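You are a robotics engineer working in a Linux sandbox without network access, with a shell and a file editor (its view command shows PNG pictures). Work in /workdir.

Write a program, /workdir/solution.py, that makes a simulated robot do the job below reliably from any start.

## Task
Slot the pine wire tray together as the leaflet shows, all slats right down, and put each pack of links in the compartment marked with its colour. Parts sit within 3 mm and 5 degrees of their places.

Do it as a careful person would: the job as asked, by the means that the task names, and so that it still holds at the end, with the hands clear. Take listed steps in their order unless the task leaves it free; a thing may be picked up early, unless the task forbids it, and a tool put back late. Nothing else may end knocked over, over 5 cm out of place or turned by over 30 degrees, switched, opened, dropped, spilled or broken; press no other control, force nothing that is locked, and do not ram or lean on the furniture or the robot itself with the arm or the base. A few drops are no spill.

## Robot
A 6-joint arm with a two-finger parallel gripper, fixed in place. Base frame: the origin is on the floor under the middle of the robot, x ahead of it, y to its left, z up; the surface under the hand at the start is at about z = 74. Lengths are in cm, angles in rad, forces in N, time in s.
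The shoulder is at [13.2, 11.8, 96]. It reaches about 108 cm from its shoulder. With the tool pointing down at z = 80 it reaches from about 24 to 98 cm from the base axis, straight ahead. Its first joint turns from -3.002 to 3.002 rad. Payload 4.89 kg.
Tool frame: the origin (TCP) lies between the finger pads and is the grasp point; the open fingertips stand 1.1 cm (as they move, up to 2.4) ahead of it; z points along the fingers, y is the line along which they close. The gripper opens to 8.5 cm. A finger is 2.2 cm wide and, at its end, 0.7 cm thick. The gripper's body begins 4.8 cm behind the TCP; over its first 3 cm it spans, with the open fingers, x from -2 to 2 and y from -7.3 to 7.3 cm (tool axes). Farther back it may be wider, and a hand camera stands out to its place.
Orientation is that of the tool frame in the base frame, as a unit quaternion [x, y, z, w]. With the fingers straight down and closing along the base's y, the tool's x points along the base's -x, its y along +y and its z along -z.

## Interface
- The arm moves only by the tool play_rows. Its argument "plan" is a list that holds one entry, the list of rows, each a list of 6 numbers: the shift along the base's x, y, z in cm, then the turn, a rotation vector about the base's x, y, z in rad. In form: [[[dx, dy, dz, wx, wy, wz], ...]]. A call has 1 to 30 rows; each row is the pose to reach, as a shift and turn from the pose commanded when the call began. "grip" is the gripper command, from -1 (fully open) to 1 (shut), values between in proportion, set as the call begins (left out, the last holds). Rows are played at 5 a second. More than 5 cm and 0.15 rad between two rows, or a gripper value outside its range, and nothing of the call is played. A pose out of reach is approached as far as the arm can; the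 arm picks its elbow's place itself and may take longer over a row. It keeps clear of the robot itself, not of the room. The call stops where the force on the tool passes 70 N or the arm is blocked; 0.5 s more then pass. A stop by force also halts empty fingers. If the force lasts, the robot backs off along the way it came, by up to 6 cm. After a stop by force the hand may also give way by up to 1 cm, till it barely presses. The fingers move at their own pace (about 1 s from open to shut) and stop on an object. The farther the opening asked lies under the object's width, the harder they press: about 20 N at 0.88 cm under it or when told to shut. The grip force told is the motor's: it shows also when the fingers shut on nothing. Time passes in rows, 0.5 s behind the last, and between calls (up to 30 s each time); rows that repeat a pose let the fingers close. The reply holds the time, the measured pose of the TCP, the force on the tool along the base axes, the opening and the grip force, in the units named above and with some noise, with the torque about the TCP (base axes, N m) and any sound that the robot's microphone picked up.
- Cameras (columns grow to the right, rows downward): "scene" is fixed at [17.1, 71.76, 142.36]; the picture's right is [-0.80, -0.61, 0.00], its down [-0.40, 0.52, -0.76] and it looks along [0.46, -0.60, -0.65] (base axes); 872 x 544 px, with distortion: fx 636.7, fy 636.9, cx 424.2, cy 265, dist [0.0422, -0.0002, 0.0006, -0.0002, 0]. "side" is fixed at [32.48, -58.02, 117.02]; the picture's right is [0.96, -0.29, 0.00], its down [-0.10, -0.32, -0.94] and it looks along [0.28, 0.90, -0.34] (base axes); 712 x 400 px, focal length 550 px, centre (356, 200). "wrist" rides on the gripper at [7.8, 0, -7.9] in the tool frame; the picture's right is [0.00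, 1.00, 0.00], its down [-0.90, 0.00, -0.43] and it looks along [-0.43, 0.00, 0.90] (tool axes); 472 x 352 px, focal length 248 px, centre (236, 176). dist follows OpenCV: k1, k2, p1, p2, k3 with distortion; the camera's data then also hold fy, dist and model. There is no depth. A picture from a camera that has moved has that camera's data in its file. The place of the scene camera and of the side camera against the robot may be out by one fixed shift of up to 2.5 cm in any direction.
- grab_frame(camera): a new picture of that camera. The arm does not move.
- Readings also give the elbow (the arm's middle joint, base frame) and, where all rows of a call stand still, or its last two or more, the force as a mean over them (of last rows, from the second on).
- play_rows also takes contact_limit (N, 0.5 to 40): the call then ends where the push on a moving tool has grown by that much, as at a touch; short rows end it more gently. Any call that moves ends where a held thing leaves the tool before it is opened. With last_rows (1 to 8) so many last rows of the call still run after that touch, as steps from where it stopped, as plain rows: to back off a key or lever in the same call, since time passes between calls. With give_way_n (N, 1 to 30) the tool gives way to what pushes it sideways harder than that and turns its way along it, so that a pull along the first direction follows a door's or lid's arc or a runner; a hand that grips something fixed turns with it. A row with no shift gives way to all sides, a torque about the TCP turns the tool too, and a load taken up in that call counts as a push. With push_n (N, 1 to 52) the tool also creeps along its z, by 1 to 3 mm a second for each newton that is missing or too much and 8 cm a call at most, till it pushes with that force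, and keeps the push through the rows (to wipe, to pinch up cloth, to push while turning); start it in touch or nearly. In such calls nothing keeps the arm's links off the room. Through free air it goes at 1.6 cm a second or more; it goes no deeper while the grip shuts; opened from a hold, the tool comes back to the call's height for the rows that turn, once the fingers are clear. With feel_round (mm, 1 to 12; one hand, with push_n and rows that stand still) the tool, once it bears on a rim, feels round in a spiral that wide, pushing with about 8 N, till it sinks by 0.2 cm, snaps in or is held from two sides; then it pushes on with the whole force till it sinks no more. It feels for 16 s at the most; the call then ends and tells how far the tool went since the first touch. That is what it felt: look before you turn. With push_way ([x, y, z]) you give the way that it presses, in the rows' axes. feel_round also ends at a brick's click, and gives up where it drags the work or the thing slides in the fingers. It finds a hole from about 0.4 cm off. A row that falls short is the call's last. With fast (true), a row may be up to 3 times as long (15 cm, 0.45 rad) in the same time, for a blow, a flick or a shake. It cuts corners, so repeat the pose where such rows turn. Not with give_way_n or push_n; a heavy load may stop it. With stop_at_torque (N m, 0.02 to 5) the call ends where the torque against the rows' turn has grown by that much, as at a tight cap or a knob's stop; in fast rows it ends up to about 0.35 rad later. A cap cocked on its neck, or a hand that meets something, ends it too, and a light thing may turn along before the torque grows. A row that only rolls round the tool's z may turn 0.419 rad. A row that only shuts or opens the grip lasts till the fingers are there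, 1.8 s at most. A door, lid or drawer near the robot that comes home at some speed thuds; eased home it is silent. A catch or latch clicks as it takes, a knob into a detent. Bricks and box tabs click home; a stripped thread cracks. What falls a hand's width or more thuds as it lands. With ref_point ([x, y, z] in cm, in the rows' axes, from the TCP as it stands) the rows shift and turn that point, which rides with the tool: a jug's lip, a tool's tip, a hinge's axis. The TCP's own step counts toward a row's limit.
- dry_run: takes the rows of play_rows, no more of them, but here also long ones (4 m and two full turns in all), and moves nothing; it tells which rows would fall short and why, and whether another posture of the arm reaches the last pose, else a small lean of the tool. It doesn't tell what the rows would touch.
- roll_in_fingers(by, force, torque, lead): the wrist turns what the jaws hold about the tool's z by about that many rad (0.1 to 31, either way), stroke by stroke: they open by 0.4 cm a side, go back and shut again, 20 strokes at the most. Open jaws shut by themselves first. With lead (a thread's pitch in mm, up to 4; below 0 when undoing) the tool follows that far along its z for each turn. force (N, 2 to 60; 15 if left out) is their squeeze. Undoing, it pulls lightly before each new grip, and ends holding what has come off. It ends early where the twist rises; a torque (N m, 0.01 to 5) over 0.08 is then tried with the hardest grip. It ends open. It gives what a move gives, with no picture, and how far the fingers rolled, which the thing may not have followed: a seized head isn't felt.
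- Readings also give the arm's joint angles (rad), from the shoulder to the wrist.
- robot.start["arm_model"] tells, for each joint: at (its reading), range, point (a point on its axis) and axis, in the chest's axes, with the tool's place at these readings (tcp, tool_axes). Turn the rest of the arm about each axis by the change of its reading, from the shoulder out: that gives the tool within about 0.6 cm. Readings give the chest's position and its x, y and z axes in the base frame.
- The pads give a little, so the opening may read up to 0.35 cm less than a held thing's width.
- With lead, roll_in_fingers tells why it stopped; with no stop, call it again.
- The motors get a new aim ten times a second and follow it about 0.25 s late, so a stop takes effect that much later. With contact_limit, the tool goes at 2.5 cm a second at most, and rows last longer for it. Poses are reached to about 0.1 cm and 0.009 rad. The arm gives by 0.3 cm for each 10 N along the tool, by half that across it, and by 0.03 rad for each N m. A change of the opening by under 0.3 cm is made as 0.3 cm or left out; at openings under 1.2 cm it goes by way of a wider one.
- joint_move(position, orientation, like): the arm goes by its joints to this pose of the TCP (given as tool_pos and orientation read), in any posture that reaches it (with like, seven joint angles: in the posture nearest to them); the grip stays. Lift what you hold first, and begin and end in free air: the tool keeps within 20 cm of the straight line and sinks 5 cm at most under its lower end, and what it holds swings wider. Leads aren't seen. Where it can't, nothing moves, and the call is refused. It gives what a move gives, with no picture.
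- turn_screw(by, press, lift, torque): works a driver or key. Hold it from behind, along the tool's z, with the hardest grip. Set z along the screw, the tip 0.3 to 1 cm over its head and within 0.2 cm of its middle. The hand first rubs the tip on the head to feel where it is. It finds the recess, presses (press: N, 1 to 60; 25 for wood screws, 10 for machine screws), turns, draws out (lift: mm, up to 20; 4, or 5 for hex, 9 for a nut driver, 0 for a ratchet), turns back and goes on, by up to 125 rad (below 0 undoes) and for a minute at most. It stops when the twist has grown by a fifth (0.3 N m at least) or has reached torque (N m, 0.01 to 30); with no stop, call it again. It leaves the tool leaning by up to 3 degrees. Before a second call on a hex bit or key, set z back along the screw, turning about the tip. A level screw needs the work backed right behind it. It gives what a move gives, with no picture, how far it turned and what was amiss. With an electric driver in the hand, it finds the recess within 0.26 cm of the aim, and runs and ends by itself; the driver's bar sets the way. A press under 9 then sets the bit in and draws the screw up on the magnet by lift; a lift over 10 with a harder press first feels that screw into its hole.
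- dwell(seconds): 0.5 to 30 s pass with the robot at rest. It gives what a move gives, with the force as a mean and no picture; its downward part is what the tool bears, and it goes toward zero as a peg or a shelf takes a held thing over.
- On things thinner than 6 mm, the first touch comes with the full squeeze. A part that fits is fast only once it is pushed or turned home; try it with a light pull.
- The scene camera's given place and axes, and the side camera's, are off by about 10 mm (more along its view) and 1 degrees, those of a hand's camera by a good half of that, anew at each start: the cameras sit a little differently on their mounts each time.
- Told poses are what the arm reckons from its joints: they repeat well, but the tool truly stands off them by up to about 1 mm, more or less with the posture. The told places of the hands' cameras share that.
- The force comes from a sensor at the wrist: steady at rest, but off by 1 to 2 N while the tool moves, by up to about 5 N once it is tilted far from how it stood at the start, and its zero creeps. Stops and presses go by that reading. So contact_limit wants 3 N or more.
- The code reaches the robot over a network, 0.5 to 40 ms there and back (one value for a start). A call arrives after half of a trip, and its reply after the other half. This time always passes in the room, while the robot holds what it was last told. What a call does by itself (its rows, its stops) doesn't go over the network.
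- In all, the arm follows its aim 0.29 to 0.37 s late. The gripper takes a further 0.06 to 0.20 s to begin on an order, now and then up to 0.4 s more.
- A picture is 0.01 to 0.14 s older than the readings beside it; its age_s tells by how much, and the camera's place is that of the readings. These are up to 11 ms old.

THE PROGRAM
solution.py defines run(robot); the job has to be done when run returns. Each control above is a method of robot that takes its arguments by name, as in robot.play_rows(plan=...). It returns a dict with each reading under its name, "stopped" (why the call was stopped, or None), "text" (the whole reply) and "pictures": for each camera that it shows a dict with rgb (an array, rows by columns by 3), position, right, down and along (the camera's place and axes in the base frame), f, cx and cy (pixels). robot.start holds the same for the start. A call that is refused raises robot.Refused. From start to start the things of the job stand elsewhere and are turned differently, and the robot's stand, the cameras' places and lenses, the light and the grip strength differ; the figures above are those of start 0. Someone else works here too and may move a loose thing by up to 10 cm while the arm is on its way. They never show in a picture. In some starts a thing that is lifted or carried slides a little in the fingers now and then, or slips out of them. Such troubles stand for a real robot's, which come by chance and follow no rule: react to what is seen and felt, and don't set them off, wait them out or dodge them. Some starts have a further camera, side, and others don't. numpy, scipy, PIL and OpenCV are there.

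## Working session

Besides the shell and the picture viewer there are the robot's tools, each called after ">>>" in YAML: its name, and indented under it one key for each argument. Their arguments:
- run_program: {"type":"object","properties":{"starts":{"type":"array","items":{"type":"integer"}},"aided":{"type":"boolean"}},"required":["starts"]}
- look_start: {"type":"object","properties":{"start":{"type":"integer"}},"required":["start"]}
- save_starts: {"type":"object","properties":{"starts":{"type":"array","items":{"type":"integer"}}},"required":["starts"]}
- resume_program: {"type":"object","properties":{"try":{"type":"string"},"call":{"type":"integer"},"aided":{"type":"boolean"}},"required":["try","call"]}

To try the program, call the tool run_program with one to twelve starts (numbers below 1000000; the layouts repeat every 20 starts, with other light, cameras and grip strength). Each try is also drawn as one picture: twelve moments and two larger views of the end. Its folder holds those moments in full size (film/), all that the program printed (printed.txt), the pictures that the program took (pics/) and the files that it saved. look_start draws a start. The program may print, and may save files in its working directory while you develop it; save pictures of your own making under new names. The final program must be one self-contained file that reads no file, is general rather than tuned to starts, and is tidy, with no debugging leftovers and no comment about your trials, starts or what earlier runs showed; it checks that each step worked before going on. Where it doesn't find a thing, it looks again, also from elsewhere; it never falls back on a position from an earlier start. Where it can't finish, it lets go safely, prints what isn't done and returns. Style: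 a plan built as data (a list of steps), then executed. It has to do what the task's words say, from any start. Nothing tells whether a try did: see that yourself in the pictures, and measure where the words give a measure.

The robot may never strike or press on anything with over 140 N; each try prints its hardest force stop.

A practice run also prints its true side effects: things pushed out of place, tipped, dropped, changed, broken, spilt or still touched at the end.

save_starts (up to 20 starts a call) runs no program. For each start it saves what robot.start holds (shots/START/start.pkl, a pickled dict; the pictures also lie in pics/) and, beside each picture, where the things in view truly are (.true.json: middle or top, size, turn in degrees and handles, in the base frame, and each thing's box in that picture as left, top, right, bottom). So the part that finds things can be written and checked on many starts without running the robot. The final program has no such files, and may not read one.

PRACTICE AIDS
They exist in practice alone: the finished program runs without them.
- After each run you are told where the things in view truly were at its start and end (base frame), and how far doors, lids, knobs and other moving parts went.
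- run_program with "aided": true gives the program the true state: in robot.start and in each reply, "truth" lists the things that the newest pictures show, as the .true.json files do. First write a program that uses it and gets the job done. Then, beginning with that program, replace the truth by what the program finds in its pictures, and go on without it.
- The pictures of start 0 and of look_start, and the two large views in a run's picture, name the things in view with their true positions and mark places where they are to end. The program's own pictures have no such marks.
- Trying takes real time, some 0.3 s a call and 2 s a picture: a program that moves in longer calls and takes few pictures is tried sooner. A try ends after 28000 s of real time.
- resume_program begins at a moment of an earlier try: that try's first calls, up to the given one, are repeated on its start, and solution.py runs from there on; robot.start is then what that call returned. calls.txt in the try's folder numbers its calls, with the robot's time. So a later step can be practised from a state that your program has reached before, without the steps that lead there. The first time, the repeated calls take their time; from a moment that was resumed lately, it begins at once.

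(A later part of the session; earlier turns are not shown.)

>>> run_program:
  starts: [352,373,394,415,436,457,478,499,520,541,562,583]

```text
start 352: the program ran to its end; ended at 759 s after 415 calls; force stops 0; side effects: none; picture: runs/026_start352/film.png
truly, at the start (base frame, cm): long notched slat middle [79.5, 41.0, 77.9], turned 0.0 degrees; long notched slat middle [79.5, 45.5, 77.9], turned 0.0 degrees; long notched slat middle [79.5, 50.0, 77.9], turned 0.0 degrees; short notched slat middle [79.5, 3.0, 77.5], turned -90.0 degrees; short notched slat middle [79.5, -1.0, 77.5], turned -90.0 degrees; short notched slat middle [79.5, -5.0, 77.5], turned -90.0 degrees; short notched slat middle [79.5, -9.0, 77.5], turned -90.0 degrees; red link pack middle [67.5, 18.5, 76.1], turned 0.0 degrees; blue link pack middle [61.2, 35.2, 75.1], turned 100.0 degrees; black link pack middle [61.0, 25.0, 75.1], turned -84.0 degrees; green link pack middle [67.5, 8.5, 76.1], turned 0.0 degrees; white link pack middle [67.5, 28.5, 76.1], turned 0.0 degrees; yellow link pack middle [67.5, 13.5, 76.1], turned 0.0 degrees; tray kit board middle [79.5, 21.0, 75.3], turned -90.0 degrees; grooved pine floor middle [83.0, 21.0, 75.7], turned -90.0 degrees
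truly, at the end (base frame, cm): long notched slat middle [90.6, 21.0, 78.5], turned -90.0 degrees; long notched slat middle [83.0, 21.0, 78.5], turned 90.0 degrees; long notched slat middle [75.4, 20.9, 78.5], turned 90.0 degrees; short notched slat middle [83.0, 32.4, 78.9], turned -90.0 degrees; short notched slat middle [83.0, 9.6, 78.9], turned -90.0 degrees; short notched slat middle [83.0, 24.8, 78.9], turned -90.0 degrees; short notched slat middle [83.0, 17.2, 78.9], turned -90.0 degrees; red link pack middle [86.8, 28.6, 77.5], turned -90.0 degrees; blue link pack middle [86.9, 21.0, 77.5], turned 90.0 degrees; black link pack middle [86.9, 13.3, 77.5], turned -90.0 degrees; green link pack middle [79.4, 28.5, 77.5], turned -90.0 degrees; white link pack middle [79.2, 21.0, 77.5], turned -90.0 degrees; yellow link pack middle [79.3, 13.4, 77.5], turned -90.0 degrees; tray kit board middle [79.5, 21.0, 75.3], turned -90.0 degrees; grooved pine floor middle [83.0, 21.0, 75.7], turned -90.0 degrees; wire tray leaflet middle [107.7, 7.4, 87.3], turned -89.0 degrees
The tray is slotted together and stocked.

start 373: the program ran to its end; ended at 698 s after 376 calls; force stops 0; side effects: none; picture: runs/026_start373/film.png
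truly, at the start (base frame, cm): long notched slat middle [74.5, 36.0, 77.9], turned 0.0 degrees; long notched slat middle [74.5, 40.5, 77.9], turned 0.0 degrees; long notched slat middle [74.5, 45.0, 77.9], turned 0.0 degrees; short notched slat middle [74.5, -2.0, 77.5], turned -90.0 degrees; short notched slat middle [74.5, -6.0, 77.5], turned -90.0 degrees; short notched slat middle [74.5, -10.0, 77.5], turned -90.0 degrees; short notched slat middle [74.5, -14.0, 77.5], turned -90.0 degrees; red link pack middle [62.5, 13.5, 76.1], turned 0.0 degrees; blue link pack middle [64.7, 30.7, 76.1], turned -89.0 degrees; black link pack middle [62.5, 18.5, 76.1], turned 0.0 degrees; green link pack middle [55.5, 4.0, 75.1], turned -68.0 degrees; white link pack middle [62.5, 23.5, 76.1], turned 0.0 degrees; yellow link pack middle [62.5, 8.5, 76.1], turned 0.0 degrees; white face plate middle [84.0, -54.5, 75.7], turned -90.0 degrees
truly, at the end (base frame, cm): long notched slat middle [85.6, 16.0, 78.5], turned -90.0 degrees; long notched slat middle [78.1, 16.0, 78.5], turned 90.0 degrees; long notched slat middle [70.4, 16.0, 78.5], turned 90.0 degrees; short notched slat middle [78.1, 27.4, 78.9], turned -90.0 degrees; short notched slat middle [78.1, 4.6, 78.9], turned -90.0 degrees; short notched slat middle [78.1, 19.8, 78.9], turned -90.0 degrees; short notched slat middle [78.1, 12.2, 78.9], turned -90.0 degrees; red link pack middle [81.9, 23.5, 77.5], turned -90.0 degrees; blue link pack middle [82.0, 16.0, 77.5], turned -90.0 degrees; black link pack middle [82.0, 8.4, 77.5], turned -90.0 degrees; green link pack middle [74.2, 23.5, 77.5], turned -90.0 degrees; white link pack middle [74.3, 16.0, 77.5], turned -90.0 degrees; yellow link pack middle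 [74.3, 8.3, 77.5], turned -90.0 degrees; tray kit board middle [74.5, 16.0, 75.3], turned -90.0 degrees; grooved pine floor middle [78.0, 16.0, 75.7], turned -90.0 degrees
The tray is slotted together and stocked.

start 394: the program ran to its end; ended at 764 s after 401 calls; force stops 0; side effects: none; picture: runs/026_start394/film.png
truly, at the start (base frame, cm): long notched slat middle [69.5, 36.0, 77.9], turned 0.0 degrees; long notched slat middle [69.5, 40.5, 77.9], turned 0.0 degrees; long notched slat middle [69.5, 45.0, 77.9], turned 0.0 degrees; short notched slat middle [69.5, -2.0, 77.5], turned -90.0 degrees; short notched slat middle [69.5, -6.0, 77.5], turned -90.0 degrees; short notched slat middle [69.5, -10.0, 77.5], turned -90.0 degrees; short notched slat middle [69.5, -14.0, 77.5], turned -90.0 degrees; red link pack middle [50.7, 14.7, 75.1], turned -105.0 degrees; blue link pack middle [57.5, 28.5, 76.1], turned 0.0 degrees; black link pack middle [58.7, 17.4, 76.1], turned 155.0 degrees; green link pack middle [56.6, 2.3, 76.1], turned -120.0 degrees; white link pack middle [57.5, 23.5, 76.1], turned 0.0 degrees; yellow link pack middle [57.5, 8.5, 76.1], turned 0.0 degrees
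truly, at the end (base frame, cm): long notched slat middle [80.6, 16.0, 78.5], turned -90.0 degrees; long notched slat middle [73.1, 16.0, 78.5], turned 90.0 degrees; long notched slat middle [65.5, 16.1, 78.5], turned -90.0 degrees; short notched slat middle [73.1, 27.4, 78.9], turned -90.0 degrees; short notched slat middle [73.1, 4.6, 78.9], turned -90.0 degrees; short notched slat middle [73.1, 19.8, 78.9], turned -90.0 degrees; short notched slat middle [73.1, 12.2, 78.9], turned -90.0 degrees; red link pack middle [77.0, 23.7, 77.5], turned -90.0 degrees; blue link pack middle [76.9, 16.0, 77.5], turned 90.0 degrees; black link pack middle [76.8, 8.4, 77.5], turned 90.0 degrees; green link pack middle [69.3, 23.6, 77.5], turned -90.0 degrees; white link pack middle [69.3, 16.0, 77.5], turned -90.0 degrees; yellow link pack middle [69.3, 8.5, 77.5], turned -90.0 degrees; tray kit board middle [69.5, 16.0, 75.3], turned -90.0 degrees; grooved pine floor middle [73.0, 16.0, 75.7], turned -90.0 degrees
The tray is slotted together and stocked.

start 415: the program ran to its end; ended at 752 s after 414 calls; force stops 0; side effects: none; picture: runs/026_start415/film.png
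truly, at the start (base frame, cm): long notched slat middle [64.5, 31.0, 77.9], turned 0.0 degrees; long notched slat middle [64.5, 35.5, 77.9], turned 0.0 degrees; long notched slat middle [64.5, 40.0, 77.9], turned 0.0 degrees; short notched slat middle [64.5, -7.0, 77.5], turned -90.0 degrees; short notched slat middle [64.5, -11.0, 77.5], turned -90.0 degrees; short notched slat middle [64.5, -15.0, 77.5], turned -90.0 degrees; short notched slat middle [64.5, -19.0, 77.5], turned -90.0 degrees; red link pack middle [52.5, 8.5, 76.1], turned 0.0 degrees; blue link pack middle [46.4, 26.4, 75.7], turned 45.0 degrees; black link pack middle [52.5, 13.5, 76.1], turned 0.0 degrees; green link pack middle [52.5, -1.5, 76.1], turned 0.0 degrees; white link pack middle [45.8, 18.2, 75.1], turned 107.0 degrees; yellow link pack middle [52.5, 3.5, 76.1], turned 0.0 degrees; tray kit board middle [64.5, 11.0, 75.3], turned -90.0 degrees; grooved pine floor middle [68.0, 11.0, 75.7], turned -90.0 degrees
truly, at the end (base frame, cm): long notched slat middle [75.7, 11.0, 78.5], turned -90.0 degrees; long notched slat middle [68.1, 11.0, 78.5], turned -90.0 degrees; long notched slat middle [60.5, 11.0, 78.5], turned 90.0 degrees; short notched slat middle [68.1, 22.4, 78.9], turned -90.0 degrees; short notched slat middle [68.1, -0.4, 78.9], turned -90.0 degrees; short notched slat middle [68.1, 14.8, 78.9], turned -90.0 degrees; short notched slat middle [68.1, 7.2, 78.9], turned -90.0 degrees; red link pack middle [72.0, 18.7, 77.5], turned -90.0 degrees; blue link pack middle [72.0, 11.0, 77.5], turned -90.0 degrees; black link pack middle [72.0, 3.4, 77.5], turned -90.0 degrees; green link pack middle [64.3, 18.6, 77.5], turned -89.0 degrees; white link pack middle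 [64.4, 11.0, 77.5], turned 91.0 degrees; yellow link pack middle [64.4, 3.4, 77.5], turned -90.0 degrees; tray kit board middle [64.5, 11.0, 75.3], turned -90.0 degrees; grooved pine floor middle [68.1, 11.0, 75.7], turned -90.0 degrees
The tray is slotted together and stocked.

start 436: the program ran to its end; ended at 740 s after 396 calls; force stops 0; side effects: none; picture: runs/026_start436/film.png
truly, at the start (base frame, cm): long notched slat middle [84.5, 41.0, 77.9], turned 0.0 degrees; long notched slat middle [84.5, 45.5, 77.9], turned 0.0 degrees; long notched slat middle [84.5, 50.0, 77.9], turned 0.0 degrees; short notched slat middle [84.5, 3.0, 77.5], turned -90.0 degrees; short notched slat middle [84.5, -1.0, 77.5], turned -90.0 degrees; short notched slat middle [84.5, -5.0, 77.5], turned -90.0 degrees; short notched slat middle [84.5, -9.0, 77.5], turned -90.0 degrees; red link pack middle [72.5, 18.5, 76.1], turned 0.0 degrees; blue link pack middle [68.1, 33.0, 76.1], turned -177.0 degrees; black link pack middle [72.5, 23.5, 76.1], turned 0.0 degrees; green link pack middle [72.5, 8.5, 76.1], turned 0.0 degrees; white link pack middle [72.5, 28.5, 76.1], turned 0.0 degrees; yellow link pack middle [66.8, 13.3, 75.8], turned -25.0 degrees
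truly, at the end (base frame, cm): long notched slat middle [95.6, 21.1, 78.5], turned 90.0 degrees; long notched slat middle [88.1, 21.1, 78.5], turned -90.0 degrees; long notched slat middle [80.5, 21.1, 78.5], turned -90.0 degrees; short notched slat middle [88.1, 32.5, 78.9], turned -90.0 degrees; short notched slat middle [88.1, 9.7, 78.9], turned -90.0 degrees; short notched slat middle [88.1, 24.9, 78.9], turned -90.0 degrees; short notched slat middle [88.1, 17.4, 78.9], turned -90.0 degrees; red link pack middle [91.7, 28.8, 77.5], turned 90.0 degrees; blue link pack middle [91.7, 21.2, 77.5], turned -90.0 degrees; black link pack middle [91.9, 13.6, 77.5], turned -90.0 degrees; green link pack middle [84.2, 28.7, 77.5], turned -90.0 degrees; white link pack middle [84.3, 21.2, 77.5], turned -90.0 degrees; yellow link pack middle [84.3, 13.4, 77.5], turned 90.0 degrees; tray kit board middle [84.5, 21.0, 75.3], turned -90.0 degrees; grooved pine floor middle [88.1, 21.1, 75.7], turned -90.0 degrees
The tray is slotted together and stocked.

start 457: the program ran to its end; ended at 1068 s after 566 calls; force stops 0; side effects: none; picture: runs/026_start457/film.png
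truly, at the start (base frame, cm): long notched slat middle [64.5, 36.0, 77.9], turned 0.0 degrees; long notched slat middle [64.5, 40.5, 77.9], turned 0.0 degrees; long notched slat middle [64.5, 45.0, 77.9], turned 0.0 degrees; short notched slat middle [64.5, -2.0, 77.5], turned -90.0 degrees; short notched slat middle [64.5, -6.0, 77.5], turned -90.0 degrees; short notched slat middle [64.5, -10.0, 77.5], turned -90.0 degrees; short notched slat middle [64.5, -14.0, 77.5], turned -90.0 degrees; red link pack middle [52.5, 13.5, 76.1], turned 0.0 degrees; blue link pack middle [52.5, 28.5, 76.1], turned 0.0 degrees; black link pack middle [45.8, 21.9, 75.1], turned 110.0 degrees; green link pack middle [52.5, 3.5, 76.1], turned 0.0 degrees; white link pack middle [52.5, 23.5, 76.1], turned 0.0 degrees; yellow link pack middle [52.5, 8.5, 76.1], turned 0.0 degrees; tray kit board middle [64.5, 16.0, 75.3], turned -90.0 degrees; grooved pine floor middle [68.0, 16.0, 75.7], turned -90.0 degrees
truly, at the end (base frame, cm): long notched slat middle [75.7, 16.0, 78.5], turned -90.0 degrees; long notched slat middle [68.2, 15.9, 78.5], turned 90.0 degrees; long notched slat middle [60.5, 15.9, 78.5], turned -90.0 degrees; short notched slat middle [68.1, 27.4, 78.9], turned -90.0 degrees; short notched slat middle [68.2, 4.5, 78.9], turned -90.0 degrees; short notched slat middle [68.1, 19.7, 78.9], turned -90.0 degrees; short notched slat middle [68.2, 12.1, 78.9], turned 90.0 degrees; red link pack middle [72.0, 23.6, 77.5], turned -90.0 degrees; blue link pack middle [72.0, 15.9, 77.5], turned -90.0 degrees; black link pack middle [72.0, 8.3, 77.5], turned 91.0 degrees; green link pack middle [64.3, 23.5, 77.5], turned -90.0 degrees; white link pack middle [64.4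, 15.9, 77.5], turned -90.0 degrees; yellow link pack middle [64.5, 8.3, 77.5], turned -89.0 degrees; tray kit board middle [64.5, 16.0, 75.3], turned -90.0 degrees; grooved pine floor middle [68.1, 16.0, 75.7], turned -90.0 degrees
slot in the right inner short slat: the short slat has slid in the fingers
put its pack in the near left compartment: a move was cut short (stopped in row 4: the held thing left the tool; the commanded pose is now the measured one)
The tray is slotted together and stocked.

start 478: the program ran to its end; ended at 1932 s after 902 calls; force stops 0; side effects: none; picture: runs/026_start478/film.png
truly, at the start (base frame, cm): long notched slat middle [74.5, 41.0, 77.9], turned 0.0 degrees; long notched slat middle [74.5, 45.5, 77.9], turned 0.0 degrees; long notched slat middle [74.5, 50.0, 77.9], turned 0.0 degrees; short notched slat middle [74.5, 3.0, 77.5], turned -90.0 degrees; short notched slat middle [74.5, -1.0, 77.5], turned -90.0 degrees; short notched slat middle [74.5, -5.0, 77.5], turned -90.0 degrees; short notched slat middle [74.5, -9.0, 77.5], turned -90.0 degrees; red link pack middle [62.5, 18.5, 76.1], turned 0.0 degrees; blue link pack middle [59.3, 34.8, 76.1], turned 140.0 degrees; black link pack middle [62.5, 23.5, 76.1], turned 0.0 degrees; green link pack middle [62.5, 8.5, 76.1], turned 0.0 degrees; white link pack middle [54.5, 27.7, 75.1], turned 85.0 degrees; yellow link pack middle [62.5, 13.5, 76.1], turned 0.0 degrees; tray kit board middle [74.5, 21.0, 75.3], turned -90.0 degrees; grooved pine floor middle [78.0, 21.0, 75.7], turned -90.0 degrees
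truly, at the end (base frame, cm): long notched slat middle [70.5, 21.1, 78.5], turned -90.0 degrees; long notched slat middle [85.7, 21.0, 78.5], turned -90.0 degrees; long notched slat middle [78.1, 21.0, 78.5], turned 90.0 degrees; short notched slat middle [78.2, 32.4, 78.9], turned -90.0 degrees; short notched slat middle [78.1, 9.6, 78.9], turned -90.0 degrees; short notched slat middle [78.1, 24.8, 78.9], turned -90.0 degrees; short notched slat middle [78.1, 17.2, 78.9], turned -90.0 degrees; red link pack middle [82.1, 28.6, 77.5], turned 90.0 degrees; blue link pack middle [82.0, 21.0, 77.5], turned 89.0 degrees; black link pack middle [81.9, 13.4, 77.5], turned 89.0 degrees; green link pack middle [74.5, 28.6, 77.5], turned 89.0 degrees; white link pack middle [74.4, 21.0, 77.5], turned 89.0 degrees; yellow link pack middle [74.4, 13.4, 77.5], turned -91.0 degrees; tray kit board middle [74.5, 21.0, 75.3], turned -90.0 degrees; grooved pine floor middle [78.1, 21.0, 75.7], turned -90.0 degrees; wire tray leaflet middle [103.9, 10.9, 87.3], turned -92.0 degrees
slot in the far long slat: a move was cut short (stopped in row 20: the held thing left the tool; the commanded pose is now the measured one)
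slot in the near long slat: a move was cut short (stopped in row 4: the held thing left the tool; the commanded pose is now the measured one)
slot in the near long slat: the fingers did not close on it as they should
slot in the near long slat: the fingers did not close on it as they should
slot in the near long slat: the fingers did not close on it as they should
slot in the near long slat: a move fell short
slot in the near long slat: the fingers did not close on it as they should
slot in the near long slat: the fingers did not close on it as they should
put its pack in the near middle compartment: a move was cut short (stopped in row 15: the held thing left the tool; the commanded pose is now the measured one)
The tray is slotted together and stocked.

start 499: the program ran to its end; ended at 1309 s after 707 calls; force stops 0; side effects: none; picture: runs/026_start499/film.png
truly, at the start (base frame, cm): long notched slat middle [64.5, 36.0, 77.9], turned 0.0 degrees; long notched slat middle [64.5, 40.5, 77.9], turned 0.0 degrees; long notched slat middle [64.5, 45.0, 77.9], turned 0.0 degrees; short notched slat middle [64.5, -2.0, 77.5], turned -90.0 degrees; short notched slat middle [64.5, -6.0, 77.5], turned -90.0 degrees; short notched slat middle [64.5, -10.0, 77.5], turned -90.0 degrees; short notched slat middle [64.5, -14.0, 77.5], turned -90.0 degrees; red link pack middle [52.5, 13.5, 76.1], turned 0.0 degrees; blue link pack middle [51.2, 28.0, 76.1], turned 107.0 degrees; black link pack middle [46.8, 19.3, 75.8], turned -143.0 degrees; green link pack middle [52.7, 2.5, 76.1], turned -12.0 degrees; white link pack middle [45.0, 26.4, 75.1], turned 80.0 degrees; yellow link pack middle [52.5, 8.5, 76.1], turned 0.0 degrees
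truly, at the end (base frame, cm): long notched slat middle [75.7, 16.0, 78.5], turned 90.0 degrees; long notched slat middle [68.1, 16.0, 78.5], turned 90.0 degrees; long notched slat middle [60.5, 16.0, 78.5], turned -90.0 degrees; short notched slat middle [68.1, 27.4, 78.9], turned -90.0 degrees; short notched slat middle [68.1, 4.6, 78.9], turned -90.0 degrees; short notched slat middle [68.1, 19.8, 78.9], turned -90.0 degrees; short notched slat middle [68.1, 12.2, 78.9], turned -90.0 degrees; red link pack middle [72.1, 23.5, 77.5], turned 90.0 degrees; blue link pack middle [72.1, 16.1, 77.5], turned 90.0 degrees; black link pack middle [46.6, 19.2, 75.8], turned -142.0 degrees; green link pack middle [64.5, 23.7, 77.5], turned -90.0 degrees; white link pack middle [64.4, 16.0, 77.5], turned 90.0 degrees; yellow link pack middle [64.4, 8.4, 77.5], turned -90.0 degrees; tray kit board middle [64.5, 16.0, 75.3], turned -90.0 degrees; grooved pine floor middle [68.1, 16.0, 75.7], turned -90.0 degrees
put its pack in the far right compartment: the fingers did not close on it as they should
put its pack in the far right compartment: the fingers did not close on it as they should
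put its pack in the far right compartment: the black pack has moved
put its pack in the far right compartment: the black pack has moved
put its pack in the far right compartment: the black pack has moved
put its pack in the far right compartment: the black pack has moved
put its pack in the far right compartment: the black pack has moved
put its pack in the far right compartment: the black pack has moved
put its pack in the far right compartment: the black pack was not found
put its pack in the far right compartment: the black pack has moved
put its pack in the far right compartment: the black pack has moved
put its pack in the far right compartment: the black pack has moved
put its pack in the far right compartment: the black pack has moved
put its pack in the far right compartment: the black pack has moved
put its pack in the far right compartment: the black pack has moved
put its pack in the far right compartment: the black pack has moved
Not done: put its pack in the far right compartment

start 520: the program ran to its end; ended at 1021 s after 506 calls; force stops 0; side effects: none; picture: runs/026_start520/film.png
truly, at the start (base frame, cm): long notched slat middle [64.5, 41.0, 77.9], turned 0.0 degrees; long notched slat middle [64.5, 45.5, 77.9], turned 0.0 degrees; long notched slat middle [64.5, 50.0, 77.9], turned 0.0 degrees; short notched slat middle [64.5, 3.0, 77.5], turned -90.0 degrees; short notched slat middle [64.5, -1.0, 77.5], turned -90.0 degrees; short notched slat middle [64.5, -5.0, 77.5], turned -90.0 degrees; short notched slat middle [64.5, -9.0, 77.5], turned -90.0 degrees; red link pack middle [52.5, 18.5, 76.1], turned 0.0 degrees; blue link pack middle [46.6, 30.6, 75.1], turned 89.0 degrees; black link pack middle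 [45.1, 23.2, 75.1], turned 71.0 degrees; green link pack middle [52.5, 8.5, 76.1], turned 0.0 degrees; white link pack middle [52.5, 28.5, 76.1], turned 0.0 degrees; yellow link pack middle [52.5, 13.5, 76.1], turned 0.0 degrees; tray kit board middle [64.5, 21.0, 75.3], turned -90.0 degrees; grooved pine floor middle [68.0, 21.0, 75.7], turned -90.0 degrees; wire tray leaflet middle [96.1, 10.8, 87.3], turned -99.0 degrees
truly, at the end (base frame, cm): long notched slat middle [76.2, 21.2, 78.5], turned -90.0 degrees; long notched slat middle [68.6, 21.2, 78.5], turned -90.0 degrees; long notched slat middle [61.0, 21.2, 78.5], turned -90.0 degrees; short notched slat middle [68.5, 32.6, 78.9], turned -90.0 degrees; short notched slat middle [68.6, 9.8, 78.9], turned -90.0 degrees; short notched slat middle [68.6, 25.0, 78.9], turned -90.0 degrees; short notched slat middle [68.6, 17.4, 78.9], turned 90.0 degrees; red link pack middle [72.4, 28.8, 77.5], turned 90.0 degrees; blue link pack middle [72.4, 21.2, 77.5], turned 90.0 degrees; black link pack middle [72.5, 13.6, 77.5], turned 89.0 degrees; green link pack middle [64.8, 28.8, 77.5], turned -90.0 degrees; white link pack middle [64.8, 21.2, 77.5], turned -90.0 degrees; yellow link pack middle [64.9, 13.6, 77.5], turned -90.0 degrees; tray kit board middle [64.5, 21.0, 75.3], turned -90.0 degrees; grooved pine floor middle [68.5, 21.2, 75.7], turned -90.0 degrees
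slot in the right inner short slat: the short slat did not go into its slot
slot in the right inner short slat: the short slat did not go into its slot
The tray is slotted together and stocked.

start 541: the program ran to its end; ended at 813 s after 429 calls; force stops 0; side effects: none; picture: runs/026_start541/film.png
truly, at the start (base frame, cm): long notched slat middle [69.5, 41.0, 77.9], turned 0.0 degrees; long notched slat middle [69.5, 45.5, 77.9], turned 0.0 degrees; long notched slat middle [69.5, 50.0, 77.9], turned 0.0 degrees; short notched slat middle [69.5, 3.0, 77.5], turned -90.0 degrees; short notched slat middle [69.5, -1.0, 77.5], turned -90.0 degrees; short notched slat middle [69.5, -5.0, 77.5], turned -90.0 degrees; short notched slat middle [69.5, -9.0, 77.5], turned -90.0 degrees; red link pack middle [57.5, 18.5, 76.1], turned 0.0 degrees; blue link pack middle [53.1, 34.8, 76.1], turned 55.0 degrees; black link pack middle [51.3, 22.0, 75.1], turned 83.0 degrees; green link pack middle [57.5, 8.5, 76.1], turned 0.0 degrees; white link pack middle [57.5, 28.5, 76.1], turned 0.0 degrees; yellow link pack middle [57.5, 13.5, 76.1], turned 0.0 degrees
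truly, at the end (base frame, cm): long notched slat middle [80.6, 21.1, 78.5], turned 90.0 degrees; long notched slat middle [73.0, 21.1, 78.5], turned 90.0 degrees; long notched slat middle [65.5, 21.1, 78.5], turned -90.0 degrees; short notched slat middle [73.0, 32.5, 78.9], turned -90.0 degrees; short notched slat middle [73.1, 9.7, 78.9], turned -90.0 degrees; short notched slat middle [73.1, 24.9, 78.9], turned -90.0 degrees; short notched slat middle [73.1, 17.3, 78.9], turned -90.0 degrees; red link pack middle [77.0, 28.7, 77.5], turned 90.0 degrees; blue link pack middle [77.0, 21.1, 77.5], turned 90.0 degrees; black link pack middle [77.0, 13.5, 77.5], turned -90.0 degrees; green link pack middle [69.3, 28.7, 77.5], turned -90.0 degrees; white link pack middle [69.2, 21.1, 77.5], turned -90.0 degrees; yellow link pack middle [69.2, 13.5, 77.5], turned -90.0 degrees; tray kit board middle [69.5, 21.0, 75.3], turned -90.0 degrees; grooved pine floor middle [73.0, 21.1, 75.7], turned -90.0 degrees
put its pack in the far left compartment: the fingers did not close on it as they should
The tray is slotted together and stocked.

start 562: the program ran to its end; ended at 1232 s after 667 calls; force stops 0; side effects: none; picture: runs/026_start562/film.png
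truly, at the start (base frame, cm): long notched slat middle [74.5, 51.0, 77.9], turned 0.0 degrees; long notched slat middle [74.5, 55.5, 77.9], turned 0.0 degrees; long notched slat middle [74.5, 60.0, 77.9], turned 0.0 degrees; short notched slat middle [74.5, 13.0, 77.5], turned -90.0 degrees; short notched slat middle [74.5, 9.0, 77.5], turned -90.0 degrees; short notched slat middle [74.5, 5.0, 77.5], turned -90.0 degrees; short notched slat middle [74.5, 1.0, 77.5], turned -90.0 degrees; red link pack middle [62.5, 28.5, 76.1], turned 0.0 degrees; blue link pack middle [63.2, 45.6, 76.1], turned 129.0 degrees; black link pack middle [55.6, 35.4, 75.1], turned -91.0 degrees; green link pack middle [62.5, 18.5, 76.1], turned 0.0 degrees; white link pack middle [62.5, 38.5, 76.1], turned 0.0 degrees; yellow link pack middle [62.5, 23.5, 76.1], turned 0.0 degrees
truly, at the end (base frame, cm): long notched slat middle [85.6, 31.1, 78.5], turned -90.0 degrees; long notched slat middle [78.0, 31.0, 78.5], turned -90.0 degrees; long notched slat middle [70.4, 31.0, 78.5], turned 90.0 degrees; short notched slat middle [78.0, 42.4, 78.9], turned -90.0 degrees; short notched slat middle [78.0, 19.6, 78.9], turned -90.0 degrees; short notched slat middle [58.6, 58.9, 75.3], turned 176.0 degrees; short notched slat middle [78.0, 34.8, 78.9], turned -90.0 degrees; red link pack middle [62.5, 28.5, 76.1], turned 0.0 degrees; blue link pack middle [63.2, 45.6, 76.1], turned 129.0 degrees; black link pack middle [55.6, 35.4, 75.1], turned -91.0 degrees; green link pack middle [62.5, 18.5, 76.1], turned 0.0 degrees; white link pack middle [62.5, 38.5, 76.1], turned 0.0 degrees; yellow link pack middle [62.5, 23.5, 76.1], turned 0.0 degrees; tray kit board middle [74.5, 31.0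, 75.3], turned -90.0 degrees; grooved pine floor middle [78.0, 31.0, 75.7], turned -90.0 degrees
slot in the left inner short slat: a move was cut short (stopped in row 5: the held thing left the tool; the commanded pose is now the measured one)
slot in the right inner short slat: no short slat was found standing free
slot in the right inner short slat: a move fell short
slot in the right inner short slat: no edge of the board is in reach to raise the short slat at
slot in the right inner short slat: no edge of the board is in reach to raise the short slat at
slot in the right inner short slat: no edge of the board is in reach to raise the short slat at
slot in the right inner short slat: a move fell short
slot in the right inner short slat: a move fell short
slot in the right inner short slat: a move fell short
Not done: slot in the right inner short slat; put its pack in the far left compartment; put its pack in the far middle compartment; put its pack in the far right compartment; put its pack in the near left compartment; put its pack in the near middle compartment; put its pack in the near right compartment; stand clear

start 583: the program ran to its end; ended at 968 s after 519 calls; force stops 0; side effects: none; picture: runs/026_start583/film.png
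truly, at the start (base frame, cm): long notched slat middle [69.5, 41.0, 77.9], turned 0.0 degrees; long notched slat middle [69.5, 45.5, 77.9], turned 0.0 degrees; long notched slat middle [69.5, 50.0, 77.9], turned 0.0 degrees; short notched slat middle [69.5, 3.0, 77.5], turned -90.0 degrees; short notched slat middle [69.5, -1.0, 77.5], turned -90.0 degrees; short notched slat middle [69.5, -5.0, 77.5], turned -90.0 degrees; short notched slat middle [69.5, -9.0, 77.5], turned -90.0 degrees; red link pack middle [57.5, 18.5, 76.1], turned 0.0 degrees; blue link pack middle [51.4, 33.9, 75.7], turned 154.0 degrees; black link pack middle [57.5, 23.5, 76.1], turned 0.0 degrees; green link pack middle [57.5, 8.5, 76.1], turned 0.0 degrees; white link pack middle [57.5, 28.5, 76.1], turned 0.0 degrees; yellow link pack middle [57.5, 13.5, 76.1], turned 0.0 degrees
truly, at the end (base frame, cm): long notched slat middle [80.7, 21.0, 78.5], turned -90.0 degrees; long notched slat middle [73.1, 21.0, 78.5], turned 90.0 degrees; long notched slat middle [65.5, 21.0, 78.5], turned 90.0 degrees; short notched slat middle [73.1, 32.4, 78.9], turned -90.0 degrees; short notched slat middle [73.1, 9.6, 78.9], turned -90.0 degrees; short notched slat middle [73.1, 24.8, 78.9], turned -90.0 degrees; short notched slat middle [73.1, 17.2, 78.9], turned -90.0 degrees; red link pack middle [77.0, 28.5, 77.5], turned 89.0 degrees; blue link pack middle [77.0, 20.9, 77.5], turned 90.0 degrees; black link pack middle [77.0, 13.4, 77.5], turned -90.0 degrees; green link pack middle [69.5, 28.6, 77.5], turned 90.0 degrees; white link pack middle [69.4, 20.9, 77.5], turned -91.0 degrees; yellow link pack middle [69.4, 13.3, 77.5], turned 90.0 degrees; tray kit board middle [69.5, 21.0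, 75.3], turned -90.0 degrees; grooved pine floor middle [73.1, 21.0, 75.7], turned -90.0 degrees
slot in the far long slat: the long slat has slid in the fingers
put its pack in the near left compartment: the green pack has moved
The tray is slotted together and stocked.
```

View /workdir/runs/026_start562/film.png

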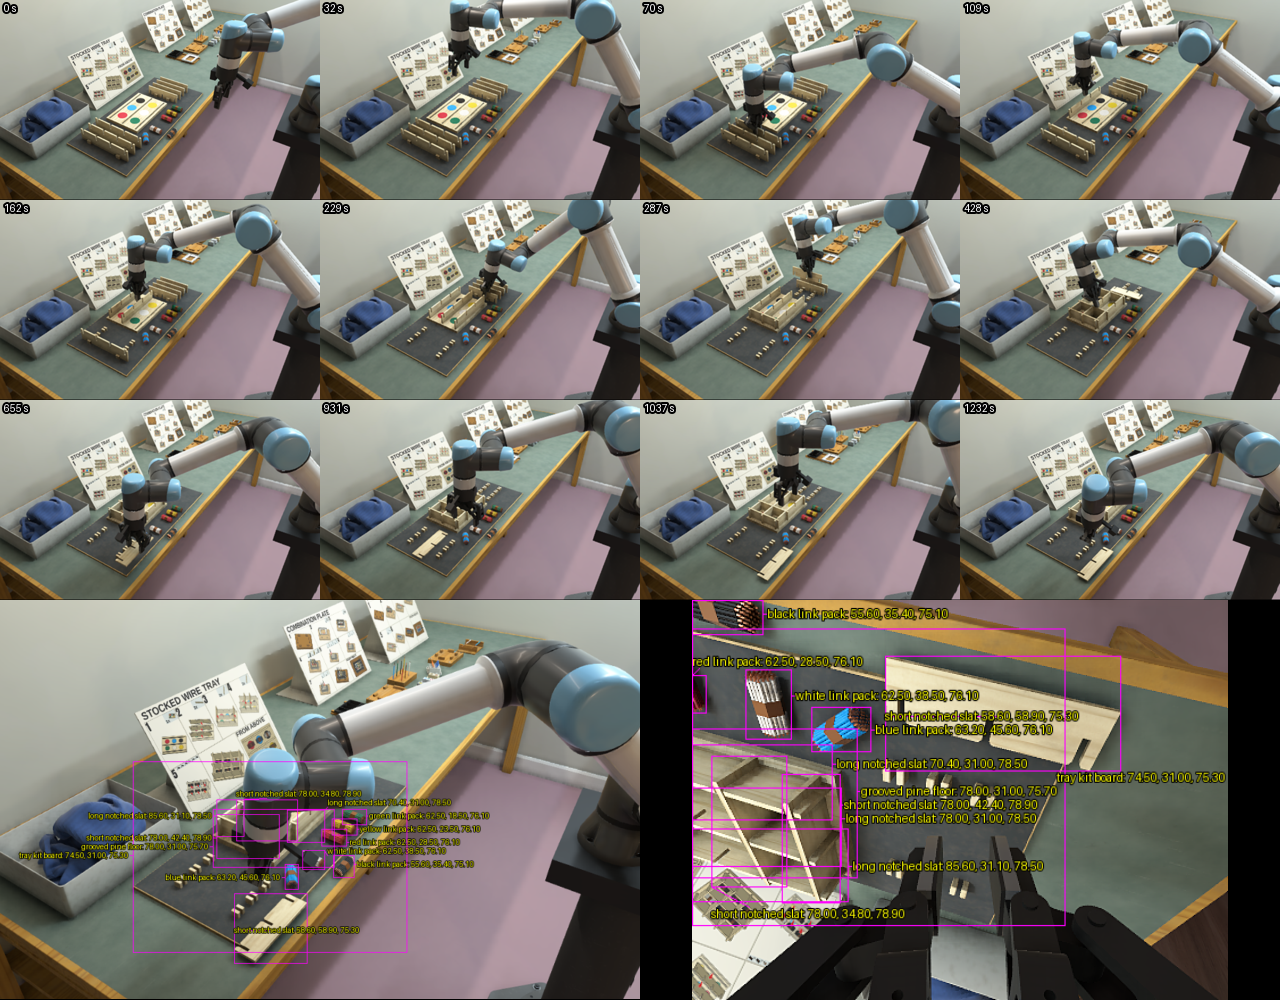

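```bash
cd /workdir && cp solution.py final_026.py && ls runs/026_start499 runs/026_start499/pics | head -20; ls runs/026_start499/pics | wc -l; cat runs/026_start499/pics/$(ls runs/026_start499/pics | grep json | sed -n 30p); du -sh runs
```

```text
runs/026_start499:
calls.txt
film
film.png
pics
printed.txt
solution.py

runs/026_start499/pics:
000_scene.json
000_scene.png
000_side.json
000_side.png
000_wrist.json
000_wrist.png
001_scene.json
001_scene.png
003_wrist.json
003_wrist.png
012_wrist.json
438
{"position": [56.89, -6.03, 96.28], "right": [-0.0028, 1.0, -0.0049], "down": [0.9006, 0.0046, 0.4347], "along": [0.4347, -0.0033, -0.9006], "f": 248.2, "cx": 236.0, "cy": 176.0, "age_s": 0.043}1.4G	runs
```

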